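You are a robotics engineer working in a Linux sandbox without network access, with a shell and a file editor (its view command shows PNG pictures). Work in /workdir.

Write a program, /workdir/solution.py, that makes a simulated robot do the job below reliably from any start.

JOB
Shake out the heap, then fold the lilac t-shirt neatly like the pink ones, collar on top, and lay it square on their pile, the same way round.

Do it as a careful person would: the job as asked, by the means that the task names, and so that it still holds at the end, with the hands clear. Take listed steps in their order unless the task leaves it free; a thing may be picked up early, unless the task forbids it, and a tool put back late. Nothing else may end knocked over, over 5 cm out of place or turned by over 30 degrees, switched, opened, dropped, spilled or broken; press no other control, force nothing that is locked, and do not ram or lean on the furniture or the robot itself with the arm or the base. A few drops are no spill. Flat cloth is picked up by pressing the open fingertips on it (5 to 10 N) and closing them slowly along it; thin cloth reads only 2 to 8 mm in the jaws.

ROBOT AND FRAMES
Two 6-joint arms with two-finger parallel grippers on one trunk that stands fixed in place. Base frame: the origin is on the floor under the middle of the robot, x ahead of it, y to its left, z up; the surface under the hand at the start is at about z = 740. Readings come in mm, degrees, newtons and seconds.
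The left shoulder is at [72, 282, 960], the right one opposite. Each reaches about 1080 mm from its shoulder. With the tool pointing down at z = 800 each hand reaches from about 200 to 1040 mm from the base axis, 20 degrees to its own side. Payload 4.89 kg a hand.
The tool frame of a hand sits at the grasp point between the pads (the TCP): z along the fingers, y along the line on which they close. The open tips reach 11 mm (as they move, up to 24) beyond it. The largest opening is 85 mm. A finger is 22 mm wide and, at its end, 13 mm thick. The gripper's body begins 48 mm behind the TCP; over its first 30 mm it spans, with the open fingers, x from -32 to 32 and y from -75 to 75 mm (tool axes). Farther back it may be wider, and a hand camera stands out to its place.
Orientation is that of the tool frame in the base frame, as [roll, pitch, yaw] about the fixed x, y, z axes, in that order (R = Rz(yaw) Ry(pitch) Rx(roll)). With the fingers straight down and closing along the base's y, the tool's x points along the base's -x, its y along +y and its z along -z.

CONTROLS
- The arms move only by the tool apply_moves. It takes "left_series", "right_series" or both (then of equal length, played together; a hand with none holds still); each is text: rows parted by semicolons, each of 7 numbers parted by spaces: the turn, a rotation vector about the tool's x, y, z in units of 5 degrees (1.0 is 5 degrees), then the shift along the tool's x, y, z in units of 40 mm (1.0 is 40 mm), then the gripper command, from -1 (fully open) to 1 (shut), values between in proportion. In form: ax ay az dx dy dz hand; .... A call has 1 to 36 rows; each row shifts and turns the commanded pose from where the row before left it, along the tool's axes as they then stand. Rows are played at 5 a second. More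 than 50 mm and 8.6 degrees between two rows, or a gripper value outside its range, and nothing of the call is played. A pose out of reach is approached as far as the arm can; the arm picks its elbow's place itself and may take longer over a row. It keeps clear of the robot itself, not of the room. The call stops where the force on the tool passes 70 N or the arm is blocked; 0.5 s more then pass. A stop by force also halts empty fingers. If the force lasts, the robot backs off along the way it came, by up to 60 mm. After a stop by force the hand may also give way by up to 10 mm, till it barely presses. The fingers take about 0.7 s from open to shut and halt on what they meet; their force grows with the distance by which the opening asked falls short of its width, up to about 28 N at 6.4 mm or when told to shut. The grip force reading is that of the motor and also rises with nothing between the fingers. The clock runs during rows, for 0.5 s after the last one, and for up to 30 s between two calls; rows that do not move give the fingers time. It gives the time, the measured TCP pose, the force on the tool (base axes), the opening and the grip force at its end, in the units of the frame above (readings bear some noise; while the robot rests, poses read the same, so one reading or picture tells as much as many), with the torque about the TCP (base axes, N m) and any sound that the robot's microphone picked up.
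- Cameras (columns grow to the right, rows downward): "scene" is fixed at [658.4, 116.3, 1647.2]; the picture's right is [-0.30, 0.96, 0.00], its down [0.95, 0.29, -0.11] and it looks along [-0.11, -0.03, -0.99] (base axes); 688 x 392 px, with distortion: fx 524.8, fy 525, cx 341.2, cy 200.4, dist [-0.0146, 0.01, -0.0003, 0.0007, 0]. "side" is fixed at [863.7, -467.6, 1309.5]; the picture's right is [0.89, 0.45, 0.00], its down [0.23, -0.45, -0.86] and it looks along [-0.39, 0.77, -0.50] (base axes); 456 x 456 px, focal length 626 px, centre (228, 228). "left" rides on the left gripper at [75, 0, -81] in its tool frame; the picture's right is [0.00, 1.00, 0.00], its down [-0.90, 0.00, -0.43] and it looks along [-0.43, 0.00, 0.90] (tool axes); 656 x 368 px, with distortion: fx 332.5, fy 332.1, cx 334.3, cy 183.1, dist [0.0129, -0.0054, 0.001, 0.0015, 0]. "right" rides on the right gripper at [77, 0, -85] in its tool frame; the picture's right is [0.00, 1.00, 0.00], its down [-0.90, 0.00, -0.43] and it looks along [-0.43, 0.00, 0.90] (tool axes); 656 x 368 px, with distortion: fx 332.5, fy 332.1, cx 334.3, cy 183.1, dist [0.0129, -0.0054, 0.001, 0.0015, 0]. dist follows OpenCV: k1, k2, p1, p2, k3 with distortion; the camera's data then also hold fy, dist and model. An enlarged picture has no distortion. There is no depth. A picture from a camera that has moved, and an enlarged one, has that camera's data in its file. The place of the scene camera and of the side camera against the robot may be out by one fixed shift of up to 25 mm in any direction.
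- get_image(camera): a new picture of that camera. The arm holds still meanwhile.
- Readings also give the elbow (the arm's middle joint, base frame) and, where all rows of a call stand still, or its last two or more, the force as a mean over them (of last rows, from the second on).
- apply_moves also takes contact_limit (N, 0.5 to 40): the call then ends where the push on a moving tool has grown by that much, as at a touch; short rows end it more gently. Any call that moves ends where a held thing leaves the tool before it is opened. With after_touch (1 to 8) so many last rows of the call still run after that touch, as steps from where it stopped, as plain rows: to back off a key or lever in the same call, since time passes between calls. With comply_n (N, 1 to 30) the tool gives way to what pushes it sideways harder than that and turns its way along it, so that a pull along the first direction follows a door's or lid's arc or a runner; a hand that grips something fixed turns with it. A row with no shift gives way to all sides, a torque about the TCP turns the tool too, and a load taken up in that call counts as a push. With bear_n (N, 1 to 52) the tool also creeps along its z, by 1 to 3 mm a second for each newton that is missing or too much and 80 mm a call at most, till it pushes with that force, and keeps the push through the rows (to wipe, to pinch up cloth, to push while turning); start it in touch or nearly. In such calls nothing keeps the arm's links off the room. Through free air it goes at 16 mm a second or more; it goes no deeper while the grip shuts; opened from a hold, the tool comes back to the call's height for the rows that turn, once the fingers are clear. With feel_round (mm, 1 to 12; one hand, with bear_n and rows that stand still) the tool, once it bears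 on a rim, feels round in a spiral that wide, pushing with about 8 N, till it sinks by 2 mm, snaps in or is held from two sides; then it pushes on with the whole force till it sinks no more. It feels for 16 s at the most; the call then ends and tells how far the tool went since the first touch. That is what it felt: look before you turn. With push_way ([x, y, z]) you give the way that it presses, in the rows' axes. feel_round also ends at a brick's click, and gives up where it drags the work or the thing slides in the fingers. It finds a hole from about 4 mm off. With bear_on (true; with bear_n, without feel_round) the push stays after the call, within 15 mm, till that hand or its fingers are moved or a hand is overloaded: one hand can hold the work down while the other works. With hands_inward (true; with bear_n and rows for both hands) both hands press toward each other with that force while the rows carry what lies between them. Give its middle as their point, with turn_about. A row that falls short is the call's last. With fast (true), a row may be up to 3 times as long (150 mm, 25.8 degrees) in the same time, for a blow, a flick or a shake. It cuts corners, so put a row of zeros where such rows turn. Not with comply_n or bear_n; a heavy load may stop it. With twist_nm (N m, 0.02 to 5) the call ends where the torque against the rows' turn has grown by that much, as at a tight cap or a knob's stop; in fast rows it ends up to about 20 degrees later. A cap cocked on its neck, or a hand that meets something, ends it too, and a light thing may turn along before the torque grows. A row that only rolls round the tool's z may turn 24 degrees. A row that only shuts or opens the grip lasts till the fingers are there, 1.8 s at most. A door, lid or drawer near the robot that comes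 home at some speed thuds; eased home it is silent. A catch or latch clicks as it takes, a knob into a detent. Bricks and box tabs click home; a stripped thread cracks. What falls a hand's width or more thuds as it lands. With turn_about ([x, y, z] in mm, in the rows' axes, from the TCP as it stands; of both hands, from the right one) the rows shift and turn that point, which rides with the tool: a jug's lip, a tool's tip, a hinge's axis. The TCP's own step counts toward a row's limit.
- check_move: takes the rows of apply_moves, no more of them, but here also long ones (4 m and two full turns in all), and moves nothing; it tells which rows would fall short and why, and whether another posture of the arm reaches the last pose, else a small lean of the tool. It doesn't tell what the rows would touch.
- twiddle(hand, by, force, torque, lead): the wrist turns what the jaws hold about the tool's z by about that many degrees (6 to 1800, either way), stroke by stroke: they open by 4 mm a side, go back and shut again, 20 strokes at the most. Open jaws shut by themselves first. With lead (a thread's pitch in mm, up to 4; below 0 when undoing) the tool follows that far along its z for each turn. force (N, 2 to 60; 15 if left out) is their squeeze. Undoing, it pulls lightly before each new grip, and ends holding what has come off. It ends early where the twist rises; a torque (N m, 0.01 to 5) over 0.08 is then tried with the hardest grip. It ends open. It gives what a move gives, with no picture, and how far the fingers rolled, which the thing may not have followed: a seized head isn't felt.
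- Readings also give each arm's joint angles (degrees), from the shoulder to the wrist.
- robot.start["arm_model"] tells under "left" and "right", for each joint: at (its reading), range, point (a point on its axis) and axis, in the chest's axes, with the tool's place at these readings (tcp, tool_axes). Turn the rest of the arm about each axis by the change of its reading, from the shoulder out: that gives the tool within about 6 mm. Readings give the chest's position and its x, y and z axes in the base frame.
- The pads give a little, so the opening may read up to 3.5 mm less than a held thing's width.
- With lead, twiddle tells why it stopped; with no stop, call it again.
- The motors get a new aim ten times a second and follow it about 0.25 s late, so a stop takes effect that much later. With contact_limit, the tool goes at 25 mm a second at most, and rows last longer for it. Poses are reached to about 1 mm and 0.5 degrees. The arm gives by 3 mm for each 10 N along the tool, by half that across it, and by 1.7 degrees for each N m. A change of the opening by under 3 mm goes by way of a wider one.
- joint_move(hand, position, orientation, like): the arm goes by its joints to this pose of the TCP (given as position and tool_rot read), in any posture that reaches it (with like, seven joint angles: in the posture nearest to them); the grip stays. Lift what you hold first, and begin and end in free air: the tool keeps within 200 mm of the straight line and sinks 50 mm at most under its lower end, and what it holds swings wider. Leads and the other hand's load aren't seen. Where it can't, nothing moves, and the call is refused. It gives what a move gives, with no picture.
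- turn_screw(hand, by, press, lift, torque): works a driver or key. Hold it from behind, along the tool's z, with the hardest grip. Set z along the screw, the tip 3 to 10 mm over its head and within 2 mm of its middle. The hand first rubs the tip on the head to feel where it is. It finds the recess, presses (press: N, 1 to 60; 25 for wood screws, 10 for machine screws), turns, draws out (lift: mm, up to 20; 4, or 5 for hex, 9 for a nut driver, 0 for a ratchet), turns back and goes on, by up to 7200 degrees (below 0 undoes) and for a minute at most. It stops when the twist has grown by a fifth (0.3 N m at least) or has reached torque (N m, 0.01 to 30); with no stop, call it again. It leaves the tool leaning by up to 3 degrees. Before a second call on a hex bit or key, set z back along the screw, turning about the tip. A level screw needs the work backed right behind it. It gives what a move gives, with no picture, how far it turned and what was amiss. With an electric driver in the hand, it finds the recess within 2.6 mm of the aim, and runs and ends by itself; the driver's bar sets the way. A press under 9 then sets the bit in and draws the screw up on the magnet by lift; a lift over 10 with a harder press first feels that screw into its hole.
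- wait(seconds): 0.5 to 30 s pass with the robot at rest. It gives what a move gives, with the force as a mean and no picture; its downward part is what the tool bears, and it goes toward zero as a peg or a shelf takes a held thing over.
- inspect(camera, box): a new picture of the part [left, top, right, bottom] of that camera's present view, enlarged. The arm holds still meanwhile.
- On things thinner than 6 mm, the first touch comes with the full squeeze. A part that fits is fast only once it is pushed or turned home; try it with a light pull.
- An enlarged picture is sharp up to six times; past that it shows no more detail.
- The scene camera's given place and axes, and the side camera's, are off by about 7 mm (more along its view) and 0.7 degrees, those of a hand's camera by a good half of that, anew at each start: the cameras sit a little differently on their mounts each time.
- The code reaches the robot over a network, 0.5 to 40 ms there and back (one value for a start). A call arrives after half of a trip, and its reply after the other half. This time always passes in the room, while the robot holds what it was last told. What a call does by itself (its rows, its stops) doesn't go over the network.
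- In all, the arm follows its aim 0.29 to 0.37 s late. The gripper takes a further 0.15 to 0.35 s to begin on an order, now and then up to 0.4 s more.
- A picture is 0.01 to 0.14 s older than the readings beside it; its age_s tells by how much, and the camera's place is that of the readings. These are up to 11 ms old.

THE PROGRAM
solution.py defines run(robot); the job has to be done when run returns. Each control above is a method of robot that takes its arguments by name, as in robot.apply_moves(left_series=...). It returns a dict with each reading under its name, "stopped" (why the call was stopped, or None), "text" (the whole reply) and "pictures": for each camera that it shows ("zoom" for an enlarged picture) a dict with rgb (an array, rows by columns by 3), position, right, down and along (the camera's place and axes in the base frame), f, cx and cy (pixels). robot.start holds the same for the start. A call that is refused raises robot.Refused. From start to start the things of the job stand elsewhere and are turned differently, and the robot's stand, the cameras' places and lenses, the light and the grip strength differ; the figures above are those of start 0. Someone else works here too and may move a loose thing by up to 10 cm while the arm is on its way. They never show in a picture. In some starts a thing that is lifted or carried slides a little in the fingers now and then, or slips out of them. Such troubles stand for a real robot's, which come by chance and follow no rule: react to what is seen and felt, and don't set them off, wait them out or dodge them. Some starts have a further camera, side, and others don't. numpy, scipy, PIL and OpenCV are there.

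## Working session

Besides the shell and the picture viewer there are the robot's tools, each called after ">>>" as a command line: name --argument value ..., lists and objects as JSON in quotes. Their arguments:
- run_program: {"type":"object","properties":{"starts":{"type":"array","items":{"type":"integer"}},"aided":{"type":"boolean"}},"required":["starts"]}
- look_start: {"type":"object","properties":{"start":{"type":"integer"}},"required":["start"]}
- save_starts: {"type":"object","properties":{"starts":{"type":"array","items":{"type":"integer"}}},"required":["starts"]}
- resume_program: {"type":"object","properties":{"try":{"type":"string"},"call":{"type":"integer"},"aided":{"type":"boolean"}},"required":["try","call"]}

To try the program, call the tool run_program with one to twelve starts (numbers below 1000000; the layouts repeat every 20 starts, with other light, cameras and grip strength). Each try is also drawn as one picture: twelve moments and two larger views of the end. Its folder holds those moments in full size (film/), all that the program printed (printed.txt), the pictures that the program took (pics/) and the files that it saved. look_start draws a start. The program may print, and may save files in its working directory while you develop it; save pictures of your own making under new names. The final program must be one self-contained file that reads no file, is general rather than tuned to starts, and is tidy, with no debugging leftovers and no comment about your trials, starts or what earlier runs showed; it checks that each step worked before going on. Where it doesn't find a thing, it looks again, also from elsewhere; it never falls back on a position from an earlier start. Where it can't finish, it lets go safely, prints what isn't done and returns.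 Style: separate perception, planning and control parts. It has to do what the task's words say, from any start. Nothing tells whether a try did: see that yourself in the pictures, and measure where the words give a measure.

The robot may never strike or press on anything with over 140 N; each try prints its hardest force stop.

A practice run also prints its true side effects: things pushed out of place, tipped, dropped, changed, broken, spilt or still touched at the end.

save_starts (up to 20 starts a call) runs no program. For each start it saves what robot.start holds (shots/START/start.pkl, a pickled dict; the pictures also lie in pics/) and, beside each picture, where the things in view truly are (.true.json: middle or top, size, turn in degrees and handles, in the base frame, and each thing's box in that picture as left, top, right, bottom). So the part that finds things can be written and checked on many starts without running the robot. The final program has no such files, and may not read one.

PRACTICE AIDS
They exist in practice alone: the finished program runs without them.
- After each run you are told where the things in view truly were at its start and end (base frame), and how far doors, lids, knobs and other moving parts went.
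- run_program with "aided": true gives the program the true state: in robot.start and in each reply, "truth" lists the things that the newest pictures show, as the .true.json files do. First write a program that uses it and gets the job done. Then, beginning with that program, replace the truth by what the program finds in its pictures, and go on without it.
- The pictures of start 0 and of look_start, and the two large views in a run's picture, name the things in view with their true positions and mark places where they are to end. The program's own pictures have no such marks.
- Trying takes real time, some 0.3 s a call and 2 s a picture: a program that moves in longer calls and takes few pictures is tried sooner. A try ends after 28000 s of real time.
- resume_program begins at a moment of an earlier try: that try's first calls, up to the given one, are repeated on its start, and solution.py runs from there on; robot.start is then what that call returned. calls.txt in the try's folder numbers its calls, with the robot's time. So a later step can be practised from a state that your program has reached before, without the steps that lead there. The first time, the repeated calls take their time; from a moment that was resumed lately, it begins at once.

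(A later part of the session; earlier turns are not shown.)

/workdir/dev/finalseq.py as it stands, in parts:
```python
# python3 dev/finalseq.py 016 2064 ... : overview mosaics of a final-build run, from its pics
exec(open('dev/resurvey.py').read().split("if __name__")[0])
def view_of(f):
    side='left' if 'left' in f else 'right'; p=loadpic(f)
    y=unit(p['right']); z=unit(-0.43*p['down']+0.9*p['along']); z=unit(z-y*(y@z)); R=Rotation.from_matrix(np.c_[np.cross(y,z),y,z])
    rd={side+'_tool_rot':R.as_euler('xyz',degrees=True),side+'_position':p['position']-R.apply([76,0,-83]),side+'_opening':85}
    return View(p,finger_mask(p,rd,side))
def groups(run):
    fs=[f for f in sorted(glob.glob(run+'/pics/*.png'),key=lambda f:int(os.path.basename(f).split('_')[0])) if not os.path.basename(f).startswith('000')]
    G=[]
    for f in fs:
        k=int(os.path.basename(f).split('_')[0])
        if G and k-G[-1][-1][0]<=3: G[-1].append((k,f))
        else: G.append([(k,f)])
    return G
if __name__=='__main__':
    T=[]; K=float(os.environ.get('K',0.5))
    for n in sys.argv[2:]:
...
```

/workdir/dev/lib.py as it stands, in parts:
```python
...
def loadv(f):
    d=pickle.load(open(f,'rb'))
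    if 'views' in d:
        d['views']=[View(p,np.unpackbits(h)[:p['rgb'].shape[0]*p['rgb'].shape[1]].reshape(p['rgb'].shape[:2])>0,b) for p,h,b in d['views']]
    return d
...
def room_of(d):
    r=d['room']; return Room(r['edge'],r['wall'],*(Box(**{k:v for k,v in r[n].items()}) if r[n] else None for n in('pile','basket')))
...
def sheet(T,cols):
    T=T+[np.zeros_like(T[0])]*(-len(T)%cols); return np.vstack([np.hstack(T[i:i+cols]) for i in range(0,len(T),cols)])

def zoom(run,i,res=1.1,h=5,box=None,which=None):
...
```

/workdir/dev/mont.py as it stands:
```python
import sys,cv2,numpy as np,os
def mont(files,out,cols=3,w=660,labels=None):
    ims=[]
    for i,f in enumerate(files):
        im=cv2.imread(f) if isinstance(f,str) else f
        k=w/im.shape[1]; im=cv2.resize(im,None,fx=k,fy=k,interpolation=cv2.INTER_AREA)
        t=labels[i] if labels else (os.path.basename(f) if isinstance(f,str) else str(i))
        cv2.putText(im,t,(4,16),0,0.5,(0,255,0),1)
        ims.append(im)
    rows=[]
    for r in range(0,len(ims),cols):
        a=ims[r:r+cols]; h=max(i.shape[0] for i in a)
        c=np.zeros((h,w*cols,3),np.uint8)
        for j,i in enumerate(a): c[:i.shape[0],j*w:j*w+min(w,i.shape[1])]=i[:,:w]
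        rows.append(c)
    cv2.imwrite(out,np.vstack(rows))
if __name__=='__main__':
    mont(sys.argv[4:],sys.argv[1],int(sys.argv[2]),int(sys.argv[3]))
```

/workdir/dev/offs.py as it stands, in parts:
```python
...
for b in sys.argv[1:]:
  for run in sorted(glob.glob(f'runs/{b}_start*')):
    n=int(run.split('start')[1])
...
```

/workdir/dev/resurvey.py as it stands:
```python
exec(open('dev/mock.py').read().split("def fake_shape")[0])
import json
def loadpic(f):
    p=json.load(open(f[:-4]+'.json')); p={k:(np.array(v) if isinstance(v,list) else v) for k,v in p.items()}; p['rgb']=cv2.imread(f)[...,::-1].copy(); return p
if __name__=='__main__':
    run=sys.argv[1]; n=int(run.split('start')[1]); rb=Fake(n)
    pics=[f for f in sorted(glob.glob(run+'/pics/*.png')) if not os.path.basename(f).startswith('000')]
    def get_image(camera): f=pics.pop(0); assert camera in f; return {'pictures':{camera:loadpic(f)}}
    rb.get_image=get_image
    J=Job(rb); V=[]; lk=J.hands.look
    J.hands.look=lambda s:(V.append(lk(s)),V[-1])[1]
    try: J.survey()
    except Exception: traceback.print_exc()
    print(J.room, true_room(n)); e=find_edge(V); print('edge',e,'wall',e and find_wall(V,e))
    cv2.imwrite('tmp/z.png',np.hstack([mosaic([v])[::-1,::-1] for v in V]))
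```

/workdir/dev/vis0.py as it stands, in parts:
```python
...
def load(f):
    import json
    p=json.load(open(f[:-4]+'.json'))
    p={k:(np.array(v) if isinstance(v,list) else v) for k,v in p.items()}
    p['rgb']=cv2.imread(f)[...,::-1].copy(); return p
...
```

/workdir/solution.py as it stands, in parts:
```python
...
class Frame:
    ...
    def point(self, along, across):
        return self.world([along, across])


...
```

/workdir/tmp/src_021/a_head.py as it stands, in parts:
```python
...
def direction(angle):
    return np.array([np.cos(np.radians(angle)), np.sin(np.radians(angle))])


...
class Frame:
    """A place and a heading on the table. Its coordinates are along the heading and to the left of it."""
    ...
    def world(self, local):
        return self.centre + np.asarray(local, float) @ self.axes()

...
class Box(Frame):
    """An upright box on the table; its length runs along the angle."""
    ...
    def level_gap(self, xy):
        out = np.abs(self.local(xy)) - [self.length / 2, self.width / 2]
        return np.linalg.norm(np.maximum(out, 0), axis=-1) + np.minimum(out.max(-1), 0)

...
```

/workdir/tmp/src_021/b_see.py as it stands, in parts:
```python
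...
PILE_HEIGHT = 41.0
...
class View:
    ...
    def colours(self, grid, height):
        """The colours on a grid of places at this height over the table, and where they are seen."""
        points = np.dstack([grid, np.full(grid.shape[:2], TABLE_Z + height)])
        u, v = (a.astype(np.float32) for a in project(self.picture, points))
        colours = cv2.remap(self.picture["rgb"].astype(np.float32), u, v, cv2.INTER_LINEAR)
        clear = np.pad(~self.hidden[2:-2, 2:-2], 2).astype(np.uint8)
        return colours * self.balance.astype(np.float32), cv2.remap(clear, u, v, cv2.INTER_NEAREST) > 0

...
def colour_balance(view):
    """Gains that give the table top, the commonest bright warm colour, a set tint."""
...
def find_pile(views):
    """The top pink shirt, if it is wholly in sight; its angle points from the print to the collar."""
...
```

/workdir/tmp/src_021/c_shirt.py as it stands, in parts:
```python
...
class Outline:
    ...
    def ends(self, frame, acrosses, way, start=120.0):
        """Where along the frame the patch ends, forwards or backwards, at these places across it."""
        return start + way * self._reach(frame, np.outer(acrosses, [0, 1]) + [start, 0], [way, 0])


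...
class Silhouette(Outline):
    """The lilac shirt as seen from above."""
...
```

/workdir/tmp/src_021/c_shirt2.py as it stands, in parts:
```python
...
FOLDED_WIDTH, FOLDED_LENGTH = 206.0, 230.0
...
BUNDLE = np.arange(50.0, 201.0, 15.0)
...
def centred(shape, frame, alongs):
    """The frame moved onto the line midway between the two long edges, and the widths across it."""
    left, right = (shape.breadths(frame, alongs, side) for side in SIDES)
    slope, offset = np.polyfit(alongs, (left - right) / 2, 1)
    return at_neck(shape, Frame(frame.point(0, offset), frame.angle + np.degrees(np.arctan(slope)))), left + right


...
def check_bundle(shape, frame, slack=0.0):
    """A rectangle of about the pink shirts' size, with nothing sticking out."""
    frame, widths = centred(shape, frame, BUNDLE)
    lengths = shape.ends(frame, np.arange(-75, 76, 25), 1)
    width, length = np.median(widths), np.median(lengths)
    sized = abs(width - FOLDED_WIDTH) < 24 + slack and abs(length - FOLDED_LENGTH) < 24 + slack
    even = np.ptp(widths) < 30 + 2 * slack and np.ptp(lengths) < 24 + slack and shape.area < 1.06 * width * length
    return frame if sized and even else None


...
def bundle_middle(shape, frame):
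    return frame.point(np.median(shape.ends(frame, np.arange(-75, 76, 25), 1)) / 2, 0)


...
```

View /workdir/tmp/zoom.png

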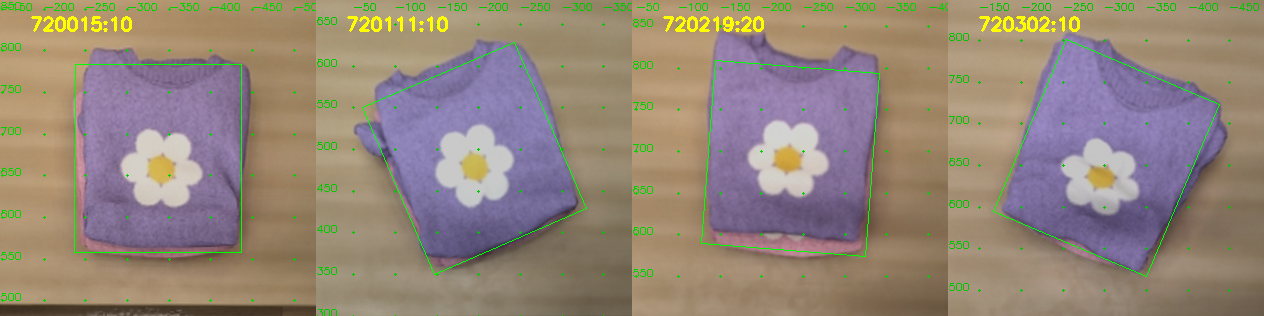

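```bash
cd /workdir && grep -H "CHECK" runs/023_start720111/log.txt runs/023_start720302/log.txt | cut -c15-250; cat dev/zoom.py; python3 dev/zoom.py 023 720111:6,7,8,9,10 720302:6,7,8,9,10
```

```text
720111/log.txt:[1237] CHECK check_first_side True L [93, 92, 91, 90, 91, 91, 91, 91, 90, 90] R [172, 206, 216, 219, 172, 171, 171, 170, 170, 161] ends [473, 471, 470, 473, 472, 476, 475] area 122896
720111/log.txt:[1382] CHECK check_second_side True L [100, 99, 98, 97, 98, 98, 97, 97, 97, 96] R [98, 99, 98, 98, 100, 100, 100, 100, 93, 92] ends [477, 477, 468, 468, 467, 468, 471] area 89804
720111/log.txt:[1605] CHECK check_bundle True L [104, 107, 107, 106, 104, 104] R [104, 107, 107, 106, 104, 103] ends [235, 234, 234, 234, 233, 231, 230] area 47068
720111/log.txt:[1900] CHECK check_bundle True L [106, 106, 104, 99, 94, 92] R [116, 99, 97, 95, 94, 103] ends [221, 230, 232, 233, 232, 227, 227] area 43252
720302/log.txt:[1156] CHECK check_first_side True L [100, 98, 96, 94, 94, 94, 95, 94, 96, 96] R [192, 213, 208, 202, 174, 172, 172, 168, 166, 164] ends [477, 476, 480, 479, 482, 486, 486] area 127596
720302/log.txt:[1290] CHECK check_second_side True L [101, 99, 97, 96, 96, 97, 97, 97, 96, 96] R [97, 97, 97, 96, 98, 100, 99, 97, 95, 94] ends [483, 484, 477, 477, 480, 483, 484] area 90892
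720302/log.txt:[1487] CHECK check_bundle True L [99, 104, 103, 103, 101, 98] R [100, 101, 102, 102, 102, 102] ends [235, 234, 234, 234, 231, 232, 230] area 45416
720302/log.txt:[1848] CHECK check_bundle True L [115, 107, 104, 101, 94, 91] R [113, 111, 106, 101, 95, 92] ends [231, 234, 234, 226, 228, 229, 229] area 45696
exec(open('dev/lib.py').read())
if 1:
    b=sys.argv[1]; T=[]
    for s in sys.argv[2:]:
        s,_,o=s.partition(':'); T+=[zoom(f'runs/{b}_start{s}',int(i),float(os.environ.get('R',1.2)),float(os.environ.get('H',5)),os.environ.get('B')) for i in o.split(',')]
    cv2.imwrite('tmp/zoom.png',sheet(T,int(os.environ.get('C',3))))
```

View /workdir/tmp/zoom.png

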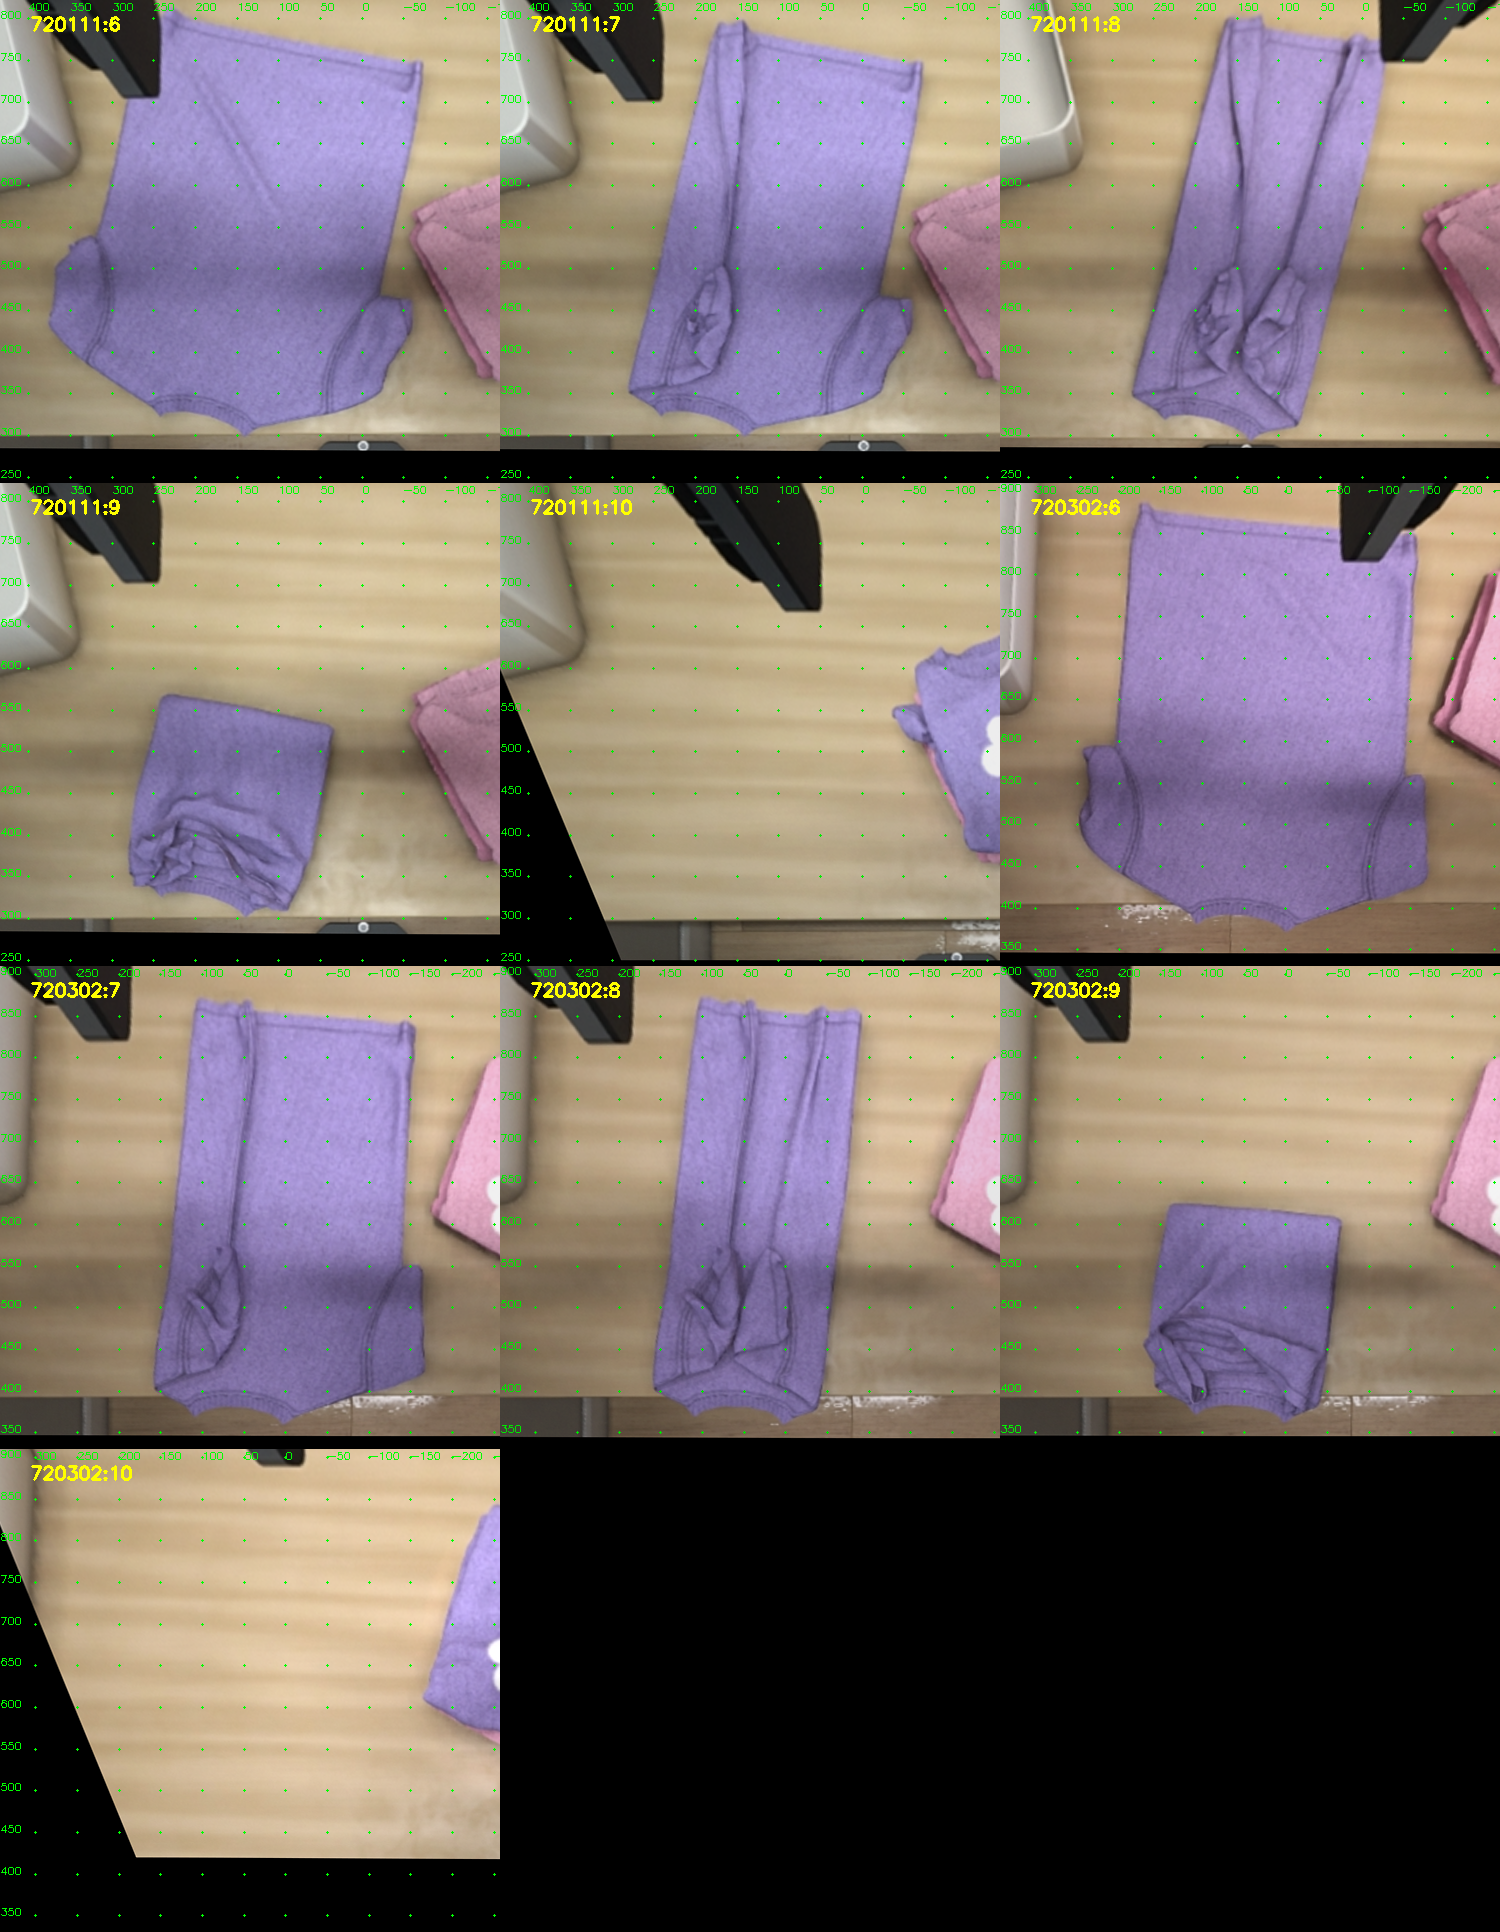

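```bash
cd /workdir && cat > tmp/tabs.py <<'E'
exec(open('dev/finalseq.py').read().split("if __name__=='__main__':\n    T")[0])
T=[]
for b in sys.argv[1:]:
  for run in sorted(glob.glob(f'runs/{b}_start*'),key=lambda r:int(r.split('start')[1])):
    if 'Done' not in open(run+'/printed.txt').read(): continue
    fs=[f for g in groups(run) for k,f in g if 'right' in f]
    if len(fs)<8: continue
    bal=colour_balance(view_of(fs[0])); V=[replace(view_of(f),balance=bal) for f in fs]
    pile=next(p for p in (find_pile([v]) for v in V[1:]) if p); sh=Silhouette(V[-1:],PILE_HEIGHT+16)
    F,w=centred(sh,Frame(sh.middle+120*direction(pile.angle),pile.angle+180),BUNDLE); L=sh.ends(F,np.arange(-75,76,25),1)
    box=Box(bundle_middle(sh,F),F.angle,np.median(L),np.median(w),0); out=box.level_gap(sh.rim)
    ref=Box(box.centre,F.angle,FOLDED_LENGTH,FOLDED_WIDTH,0).level_gap(sh.rim).max()
    rect=sorted(cv2.minAreaRect(sh.rim.astype(np.float32))[1])
    print(run[5:],'%d x %d'%(box.width,box.length),'out %.0f ref %.0f'%(out.max(),ref),'rect %d x %d fill %.2f'%(*rect,sh.area/np.prod(rect)))
    k=1.6; g=np.arange(170,-170,-k); G=Frame(pile.centre,pile.angle).world(np.stack(np.meshgrid(g,g,indexing='ij'),-1))
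    t=np.clip(V[-1].colours(G,55)[0][...,::-1],0,255).astype(np.uint8).copy()
    cv2.putText(t,run.split('start')[1]+' %.0f'%out.max(),(3,14),0,0.5,(0,255,255),1); T.append((out.max(),t))
T.sort(key=lambda e:-e[0])
cv2.imwrite('tmp/zoom.png',sheet([t for _,t in T],8))
E
python3 tmp/tabs.py 015 016 021 022 023 | sort -k6 -n -r
```

```text
023_start720111 199 x 230 out 16 ref 13 rect 222 x 235 fill 0.83
015_start48 197 x 226 out 11 ref 9 rect 199 x 237 fill 0.92
023_start720302 209 x 230 out 10 ref 11 rect 227 x 234 fill 0.86
022_start710511 205 x 237 out 10 ref 14 rect 218 x 246 fill 0.88
016_start12079 201 x 224 out 10 ref 7 rect 212 x 232 fill 0.87
021_start600100 205 x 225 out 9 ref 7 rect 212 x 232 fill 0.90
016_start4071 202 x 227 out 9 ref 8 rect 216 x 237 fill 0.86
016_start2064 189 x 230 out 9 ref 9 rect 195 x 240 fill 0.90
016_start10075 211 x 238 out 9 ref 13 rect 218 x 246 fill 0.90
023_start720015 189 x 227 out 8 ref 0 rect 198 x 229 fill 0.91
022_start710102 201 x 219 out 8 ref 3 rect 210 x 226 fill 0.91
021_start701118 205 x 221 out 8 ref 4 rect 208 x 227 fill 0.91
016_start16061 208 x 229 out 8 ref 9 rect 218 x 232 fill 0.89
021_start640506 197 x 225 out 7 ref 2 rect 208 x 230 fill 0.90
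021_start11077 195 x 219 out 7 ref 1 rect 204 x 225 fill 0.89
015_start49 211 x 230 out 7 ref 10 rect 225 x 233 fill 0.87
015_start45 209 x 231 out 7 ref 7 rect 216 x 233 fill 0.92
015_start41 210 x 232 out 7 ref 8 rect 220 x 234 fill 0.91
023_start720219 190 x 227 out 6 ref 4 rect 198 x 232 fill 0.89
021_start691017 205 x 235 out 6 ref 8 rect 216 x 239 fill 0.90
021_start620304 202 x 224 out 6 ref 4 rect 211 x 228 fill 0.90
021_start610203 220 x 235 out 6 ref 12 rect 227 x 234 fill 0.90
016_start9073 195 x 229 out 6 ref 6 rect 202 x 236 fill 0.91
016_start15072 207 x 230 out 6 ref 6 rect 209 x 236 fill 0.93
015_start54 199 x 227 out 6 ref 2 rect 209 x 229 fill 0.91
015_start47 185 x 227 out 6 ref 1 rect 196 x 227 fill 0.91
015_start43 202 x 222 out 6 ref 2 rect 208 x 228 fill 0.90
022_start710410 184 x 229 out 5 ref 5 rect 189 x 234 fill 0.91
022_start710207 187 x 224 out 5 ref 1 rect 196 x 227 fill 0.89
021_start660712 208 x 219 out 5 ref 5 rect 214 x 226 fill 0.91
021_start630405 198 x 232 out 5 ref 2 rect 206 x 233 fill 0.92
016_start1062 203 x 230 out 5 ref 3 rect 211 x 233 fill 0.91
015_start56 190 x 226 out 5 ref 2 rect 197 x 227 fill 0.92
015_start52 207 x 237 out 5 ref 8 rect 211 x 242 fill 0.92
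015_start46 208 x 222 out 5 ref 6 rect 216 x 226 fill 0.89
015_start40 187 x 223 out 5 ref 2 rect 186 x 233 fill 0.92
022_start710308 193 x 233 out 4 ref 5 rect 198 x 237 fill 0.91
022_start710001 191 x 241 out 4 ref 9 rect 190 x 248 fill 0.92
021_start680916 208 x 236 out 4 ref 6 rect 215 x 239 fill 0.90
021_start670814 197 x 232 out 4 ref 5 rect 202 x 236 fill 0.91
021_start650609 199 x 232 out 4 ref 5 rect 202 x 232 fill 0.90
016_start14068 212 x 236 out 4 ref 7 rect 218 x 236 fill 0.91
022_start710613 193 x 229 out 3 ref 2 rect 193 x 231 fill 0.93
016_start3070 209 x 232 out 3 ref 4 rect 213 x 234 fill 0.93
016_start13067 187 x 229 out 3 ref 2 rect 191 x 232 fill 0.92
015_start58 202 x 237 out 3 ref 6 rect 205 x 240 fill 0.93
```

View /workdir/tmp/zoom.png

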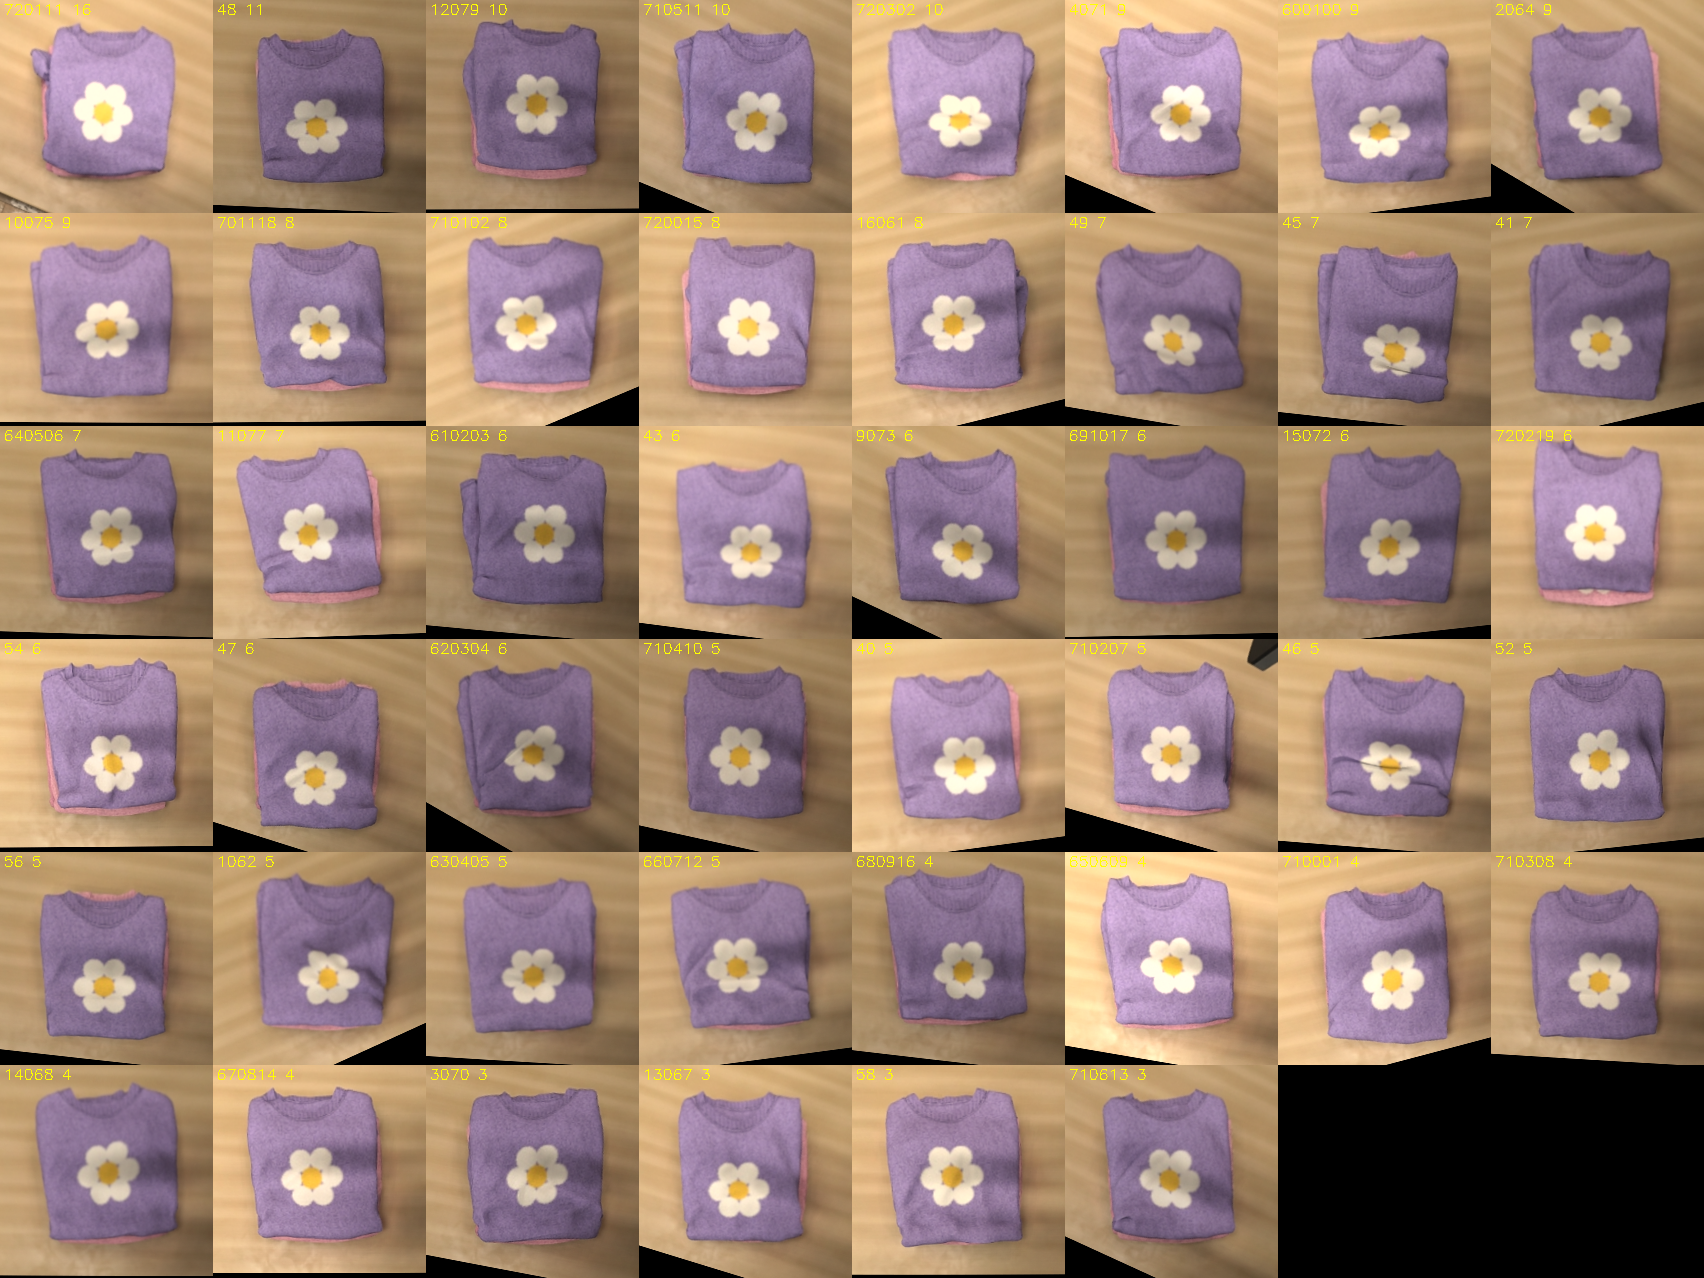

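```bash
cd /workdir && cat > tmp/tabs2.py <<'E'
exec(open('dev/lib.py').read())
R=[]
for b in sys.argv[1:]:
  for f in sorted(glob.glob(f'runs/{b}_start*/*.pkl')):
    d=pickle.load(open(f,'rb'))
    if d['stage'] not in (3,4): continue
    d=loadv(f); st=d['stage']; sh=Silhouette(d['views'],18 if st==3 else 57)
    pile=room_of(d).pile
    F0=Frame(d['frame']['centre'],d['frame']['angle']) if st==3 else Frame(sh.middle+120*direction(pile.angle),pile.angle+180)
    F,w=centred(sh,F0,BUNDLE); L=sh.ends(F,np.arange(-75,76,25),1)
    out=Box(bundle_middle(sh,F),F.angle,np.median(L),np.median(w),0).level_gap(sh.rim).max()
    R.append((st,round(out),bool(check_bundle(sh,F0,8*(st-3))),f[5:]))
for st in (3,4):
    print(st,[(o,'ok' if k else 'NO') for s,o,k,f in sorted(R) if s==st]); print([f for s,o,k,f in sorted(R) if s==st and o>11])
E
python3 tmp/tabs2.py 012 013 014 015 022 023
```

```text
3 [(0, 'ok'), (1, 'ok'), (1, 'ok'), (1, 'ok'), (1, 'ok'), (1, 'ok'), (2, 'ok'), (2, 'ok'), (2, 'ok'), (2, 'ok'), (2, 'ok'), (3, 'ok'), (3, 'ok'), (4, 'ok'), (4, 'ok'), (4, 'ok'), (4, 'ok'), (4, 'ok'), (4, 'ok'), (4, 'ok'), (4, 'ok'), (4, 'ok'), (5, 'ok'), (5, 'ok'), (6, 'ok'), (6, 'ok'), (6, 'ok'), (7, 'ok'), (7, 'ok'), (7, 'ok'), (8, 'NO'), (8, 'ok'), (8, 'ok'), (9, 'ok'), (10, 'ok'), (10, 'ok'), (11, 'ok'), (12, 'NO'), (12, 'ok')]
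['012_start28/11_ov.pkl', '015_start40/10_ov.pkl']
4 [(2, 'ok'), (3, 'ok'), (3, 'ok'), (3, 'ok'), (4, 'ok'), (4, 'ok'), (5, 'ok'), (5, 'ok'), (5, 'ok'), (5, 'ok'), (5, 'ok'), (5, 'ok'), (5, 'ok'), (5, 'ok'), (6, 'ok'), (6, 'ok'), (6, 'ok'), (7, 'ok'), (7, 'ok'), (7, 'ok'), (7, 'ok'), (7, 'ok'), (8, 'ok'), (8, 'ok'), (8, 'ok'), (8, 'ok'), (9, 'ok'), (10, 'ok'), (10, 'ok'), (10, 'ok'), (10, 'ok'), (10, 'ok'), (11, 'ok'), (12, 'ok'), (14, 'ok'), (16, 'ok')]
['012_start37/10_ov.pkl', '012_start33/09_ov.pkl', '023_start720111/10_ov.pkl']
```

```bash
cd /workdir && python3 - <<'E'
p='src/c_shirt2.py'; s=open(p).read()
old='''    return frame if sized and even else None
'''
new='''    overhang = Box(frame.point(length / 2, 0), frame.angle, length, width, 0.0).level_gap(shape.rim).max()
    return frame if sized and even and overhang < 15 else None
'''
assert s.count(old)==1
open(p,'w').write(s.replace(old,new))
E
python3 tmp/tabs2.py 022 023 && ./build.sh && awk 'length>120' solution.py | wc -l; python3 -m pyflakes solution.py 2>&1 | head; grep -n -i "open(\|pickle\|truth\|debug\|trial \|log(" solution.py; md5sum solution.py; cp solution.py tmp/solution_024.py; rm -rf tmp/src_024; cp -r src tmp/src_024
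```

```text
3 [(1, 'ok'), (2, 'ok'), (2, 'ok'), (2, 'ok'), (3, 'ok'), (3, 'ok'), (4, 'ok'), (4, 'ok'), (6, 'ok'), (6, 'ok'), (6, 'ok'), (7, 'ok'), (7, 'ok'), (8, 'ok'), (10, 'ok')]
[]
4 [(3, 'ok'), (4, 'ok'), (4, 'ok'), (5, 'ok'), (5, 'ok'), (5, 'ok'), (7, 'ok'), (8, 'ok'), (10, 'ok'), (10, 'ok'), (16, 'NO')]
['023_start720111/10_ov.pkl']
1695 solution.py
0
python3.13: No module named pyflakes
252:    return np.log(smooth[..., 0] / smooth[..., 1]), np.log(smooth[..., 2] / smooth[..., 1]), smooth.mean(-1)
313:    steps = line_steps(views, lambda c: np.log(tints(c)[2]), (MAP_X < 640) & (np.abs(MAP_Y) < 550), 0, (2,), 400)
325:    steps = line_steps(views, lambda c: tints(c)[1] - 0.3 * np.log(tints(c)[2]), strip, 1, (2, 4, 6), 60)
486:    light = ndimage.gaussian_filter(np.log(strip.mean(-1) + 4), (5, 0.7), mode=("wrap", "nearest"))
565:    for trial in trials[np.argsort(-likeness(shape, trials, 20.0))[:60]]:
770abc1d0cbbe8e2fa90e27d637489a6  solution.py
```

>>> run_program --starts '[800101,810202,820307,830408,840510,850611,860713,870815,880919,891012,901106,911200]'

```text
start 800101: the program ran to its end; ended at 218 s after 176 calls; force stops 0; side effects: none; picture: runs/024_start800101/film.png
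truly, at the start (base frame, mm): lilac t-shirt middle [646.0, 193.0, 772.0]; folded pink t-shirt middle [653.0, -238.0, 771.0], turned -102.0 degrees; folded pink t-shirt middle [662.0, -241.0, 750.0], turned -104.0 degrees; white laundry basket middle [865.0, 519.0, 790.0], turned 172.0 degrees
truly, at the end (base frame, mm): lilac t-shirt middle [648.0, -233.0, 798.0]; folded pink t-shirt middle [653.0, -238.0, 771.0], turned -102.0 degrees; folded pink t-shirt middle [662.0, -241.0, 750.0], turned -104.0 degrees
Done: the lilac shirt lies folded on the pile.

start 810202: the program ran to its end; ended at 210 s after 176 calls; force stops 0; side effects: none; picture: runs/024_start810202/film.png
truly, at the start (base frame, mm): lilac t-shirt middle [642.0, 86.0, 772.0]; white laundry basket middle [780.0, 418.0, 790.0], turned 178.0 degrees; folded pink t-shirt middle [665.0, -301.0, 771.0], turned -112.0 degrees; folded pink t-shirt middle [675.0, -297.0, 750.0], turned -115.0 degrees
truly, at the end (base frame, mm): lilac t-shirt middle [656.0, -309.0, 796.0]; folded pink t-shirt middle [665.0, -301.0, 771.0], turned -112.0 degrees; folded pink t-shirt middle [675.0, -297.0, 750.0], turned -115.0 degrees
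Done: the lilac shirt lies folded on the pile.

start 820307: the program ran to its end; ended at 207 s after 176 calls; force stops 0; side effects: none; picture: runs/024_start820307/film.png
truly, at the start (base frame, mm): lilac t-shirt middle [672.0, 198.0, 770.0]; folded pink t-shirt middle [682.0, -244.0, 771.0], turned -72.0 degrees; folded pink t-shirt middle [692.0, -230.0, 750.0], turned -75.0 degrees
truly, at the end (base frame, mm): lilac t-shirt middle [678.0, -232.0, 795.0]; folded pink t-shirt middle [682.0, -244.0, 771.0], turned -72.0 degrees; folded pink t-shirt middle [692.0, -230.0, 750.0], turned -75.0 degrees
Done: the lilac shirt lies folded on the pile.

start 830408: the program ran to its end; ended at 234 s after 196 calls; force stops 0; side effects: none; picture: runs/024_start830408/film.png
truly, at the start (base frame, mm): lilac t-shirt middle [747.0, 149.0, 772.0]; folded pink t-shirt middle [750.0, -311.0, 771.0], turned -85.0 degrees; folded pink t-shirt middle [763.0, -303.0, 750.0], turned -88.0 degrees
truly, at the end (base frame, mm): lilac t-shirt middle [769.0, -307.0, 797.0]; folded pink t-shirt middle [750.0, -311.0, 771.0], turned -85.0 degrees; folded pink t-shirt middle [763.0, -303.0, 750.0], turned -88.0 degrees
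Done: the lilac shirt lies folded on the pile.

start 840510: the program ran to its end; ended at 203 s after 176 calls; force stops 0; side effects: none; picture: runs/024_start840510/film.png
truly, at the start (base frame, mm): lilac t-shirt middle [747.0, 150.0, 772.0]; folded pink t-shirt middle [779.0, -282.0, 771.0], turned -76.0 degrees; white laundry basket middle [942.0, 432.0, 790.0], turned -176.0 degrees; folded pink t-shirt middle [789.0, -269.0, 750.0], turned -78.0 degrees
truly, at the end (base frame, mm): lilac t-shirt middle [781.0, -281.0, 798.0]; folded pink t-shirt middle [779.0, -282.0, 771.0], turned -76.0 degrees; folded pink t-shirt middle [789.0, -269.0, 750.0], turned -78.0 degrees
Done: the lilac shirt lies folded on the pile.

start 850611: the program ran to its end; ended at 182 s after 156 calls; force stops 0; side effects: none; picture: runs/024_start850611/film.png
truly, at the start (base frame, mm): lilac t-shirt middle [522.0, 204.0, 770.0]; white laundry basket middle [738.0, 486.0, 790.0], turned -166.0 degrees; folded pink t-shirt middle [496.0, -193.0, 771.0], turned -65.0 degrees; folded pink t-shirt middle [503.0, -185.0, 750.0], turned -68.0 degrees
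truly, at the end (base frame, mm): lilac t-shirt middle [494.0, -205.0, 798.0]; folded pink t-shirt middle [496.0, -193.0, 771.0], turned -65.0 degrees; folded pink t-shirt middle [503.0, -185.0, 750.0], turned -68.0 degrees
Done: the lilac shirt lies folded on the pile.

start 860713: the program ran to its end; ended at 245 s after 209 calls; force stops 0; side effects: none; picture: runs/024_start860713/film.png
truly, at the start (base frame, mm): lilac t-shirt middle [625.0, 94.0, 770.0]; folded pink t-shirt middle [615.0, -298.0, 771.0], turned -64.0 degrees; folded pink t-shirt middle [622.0, -290.0, 750.0], turned -66.0 degrees; white laundry basket middle [815.0, 447.0, 790.0], turned 177.0 degrees
truly, at the end (base frame, mm): lilac t-shirt middle [610.0, -298.0, 795.0]; folded pink t-shirt middle [615.0, -298.0, 771.0], turned -64.0 degrees; folded pink t-shirt middle [622.0, -290.0, 750.0], turned -66.0 degrees
A step failed: a move fell short.
Done: the lilac shirt lies folded on the pile.

start 870815: the program ran to its end; ended at 212 s after 176 calls; force stops 0; side effects: none; picture: runs/024_start870815/film.png
truly, at the start (base frame, mm): lilac t-shirt middle [713.0, 112.0, 772.0]; folded pink t-shirt middle [674.0, -329.0, 771.0], turned -88.0 degrees; folded pink t-shirt middle [682.0, -324.0, 750.0], turned -91.0 degrees
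truly, at the end (base frame, mm): lilac t-shirt middle [674.0, -330.0, 795.0]; folded pink t-shirt middle [674.0, -329.0, 771.0], turned -88.0 degrees; folded pink t-shirt middle [682.0, -324.0, 750.0], turned -91.0 degrees
Done: the lilac shirt lies folded on the pile.

start 880919: the program ran to its end; ended at 210 s after 176 calls; force stops 0; side effects: none; picture: runs/024_start880919/film.png
truly, at the start (base frame, mm): lilac t-shirt middle [673.0, 154.0, 770.0]; folded pink t-shirt middle [691.0, -235.0, 771.0], turned -92.0 degrees; folded pink t-shirt middle [700.0, -234.0, 750.0], turned -94.0 degrees; white laundry basket middle [913.0, 486.0, 790.0], turned 171.0 degrees
truly, at the end (base frame, mm): lilac t-shirt middle [692.0, -240.0, 797.0]; folded pink t-shirt middle [691.0, -235.0, 771.0], turned -92.0 degrees; folded pink t-shirt middle [700.0, -234.0, 750.0], turned -94.0 degrees
Done: the lilac shirt lies folded on the pile.

start 891012: the program ran to its end; ended at 250 s after 210 calls; force stops 0; side effects: none; picture: runs/024_start891012/film.png
truly, at the start (base frame, mm): lilac t-shirt middle [638.0, 116.0, 772.0]; folded pink t-shirt middle [626.0, -347.0, 771.0], turned -95.0 degrees; folded pink t-shirt middle [635.0, -348.0, 750.0], turned -97.0 degrees; white laundry basket middle [785.0, 409.0, 790.0], turned 180.0 degrees
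truly, at the end (base frame, mm): lilac t-shirt middle [631.0, -344.0, 795.0]; folded pink t-shirt middle [626.0, -347.0, 771.0], turned -95.0 degrees; folded pink t-shirt middle [635.0, -348.0, 750.0], turned -97.0 degrees
A step failed: the left hand has no hold of the shirt.
Done: the lilac shirt lies folded on the pile.

start 901106: the program ran to its end; ended at 186 s after 156 calls; force stops 0; side effects: none; picture: runs/024_start901106/film.png
truly, at the start (base frame, mm): lilac t-shirt middle [674.0, 95.0, 770.0]; white laundry basket middle [850.0, 428.0, 790.0], turned -169.0 degrees; folded pink t-shirt middle [688.0, -320.0, 771.0], turned -85.0 degrees; folded pink t-shirt middle [701.0, -311.0, 750.0], turned -88.0 degrees
truly, at the end (base frame, mm): lilac t-shirt middle [700.0, -320.0, 797.0]; folded pink t-shirt middle [688.0, -320.0, 771.0], turned -85.0 degrees; folded pink t-shirt middle [701.0, -311.0, 750.0], turned -88.0 degrees
Done: the lilac shirt lies folded on the pile.

start 911200: the program ran to its end; ended at 269 s after 216 calls; force stops 0; side effects: none; picture: runs/024_start911200/film.png
truly, at the start (base frame, mm): lilac t-shirt middle [716.0, 115.0, 772.0]; folded pink t-shirt middle [703.0, -290.0, 771.0], turned -96.0 degrees; folded pink t-shirt middle [712.0, -292.0, 750.0], turned -98.0 degrees; white laundry basket middle [892.0, 431.0, 790.0], turned 179.0 degrees
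truly, at the end (base frame, mm): lilac t-shirt middle [702.0, -290.0, 796.0]; folded pink t-shirt middle [703.0, -290.0, 771.0], turned -96.0 degrees; folded pink t-shirt middle [712.0, -292.0, 750.0], turned -98.0 degrees
Done: the lilac shirt lies folded on the pile.
```

```bash
cd /workdir; python3 tmp/tabs.py 024 | cut -c1-70; python3 dev/finalends.py 024; cp tmp/zoom.png tmp/ends024.png; python3 dev/finalseq.py 024 860713 891012; md5sum solution.py
```

```text
024_start800101 202 x 226 out 7 ref 5 rect 204 x 236 fill 0.92
024_start810202 210 x 221 out 6 ref 8 rect 220 x 225 fill 0.91
024_start820307 204 x 233 out 4 ref 5 rect 203 x 237 fill 0.92
024_start830408 195 x 226 out 9 ref 7 rect 198 x 234 fill 0.88
024_start840510 204 x 218 out 8 ref 2 rect 206 x 229 fill 0.91
024_start850611 204 x 231 out 10 ref 10 rect 210 x 244 fill 0.87
024_start860713 212 x 231 out 11 ref 14 rect 230 x 239 fill 0.85
024_start870815 207 x 228 out 5 ref 4 rect 214 x 232 fill 0.91
024_start880919 197 x 224 out 8 ref 3 rect 208 x 230 fill 0.89
024_start891012 196 x 228 out 5 ref 2 rect 205 x 233 fill 0.90
024_start901106 211 x 210 out 9 ref 10 rect 222 x 224 fill 0.87
024_start911200 196 x 228 out 4 ref 3 rect 199 x 233 fill 0.91
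024_start800101 size 202 x 226 (pink 201 x 224) off [7. 4.] skew 2.0 print True
024_start810202 size 210 x 221 (pink 197 x 220) off [ 4. -9.] skew -1.4 print True
024_start820307 size 204 x 233 (pink 203 x 222) off [13. 10.] skew 7.1 print True
024_start830408 size 195 x 226 (pink 202 x 222) off [25.  3.] skew 0.6 print True
024_start840510 size 204 x 218 (pink 203 x 222) off [10.  1.] skew 1.6 print True
024_start850611 size 204 x 231 (pink 203 x 222) off [ 3. -6.] skew 3.6 print True
024_start860713 size 212 x 231 (pink 203 x 223) off [5. 5.] skew 2.0 print True
024_start870815 size 207 x 228 (pink 200 x 222) off [7. 0.] skew 0.2 print True
024_start880919 size 197 x 224 (pink 199 x 223) off [ 7. -4.] skew 0.3 print True
024_start891012 size 196 x 228 (pink 198 x 220) off [13.  1.] skew 1.3 print True
024_start901106 size 211 x 210 (pink 199 x 222) off [19. -1.] skew -1.9 print True
024_start911200 size 196 x 228 (pink 199 x 223) off [9. 1.] skew 2.6 print True
770abc1d0cbbe8e2fa90e27d637489a6  solution.py
```

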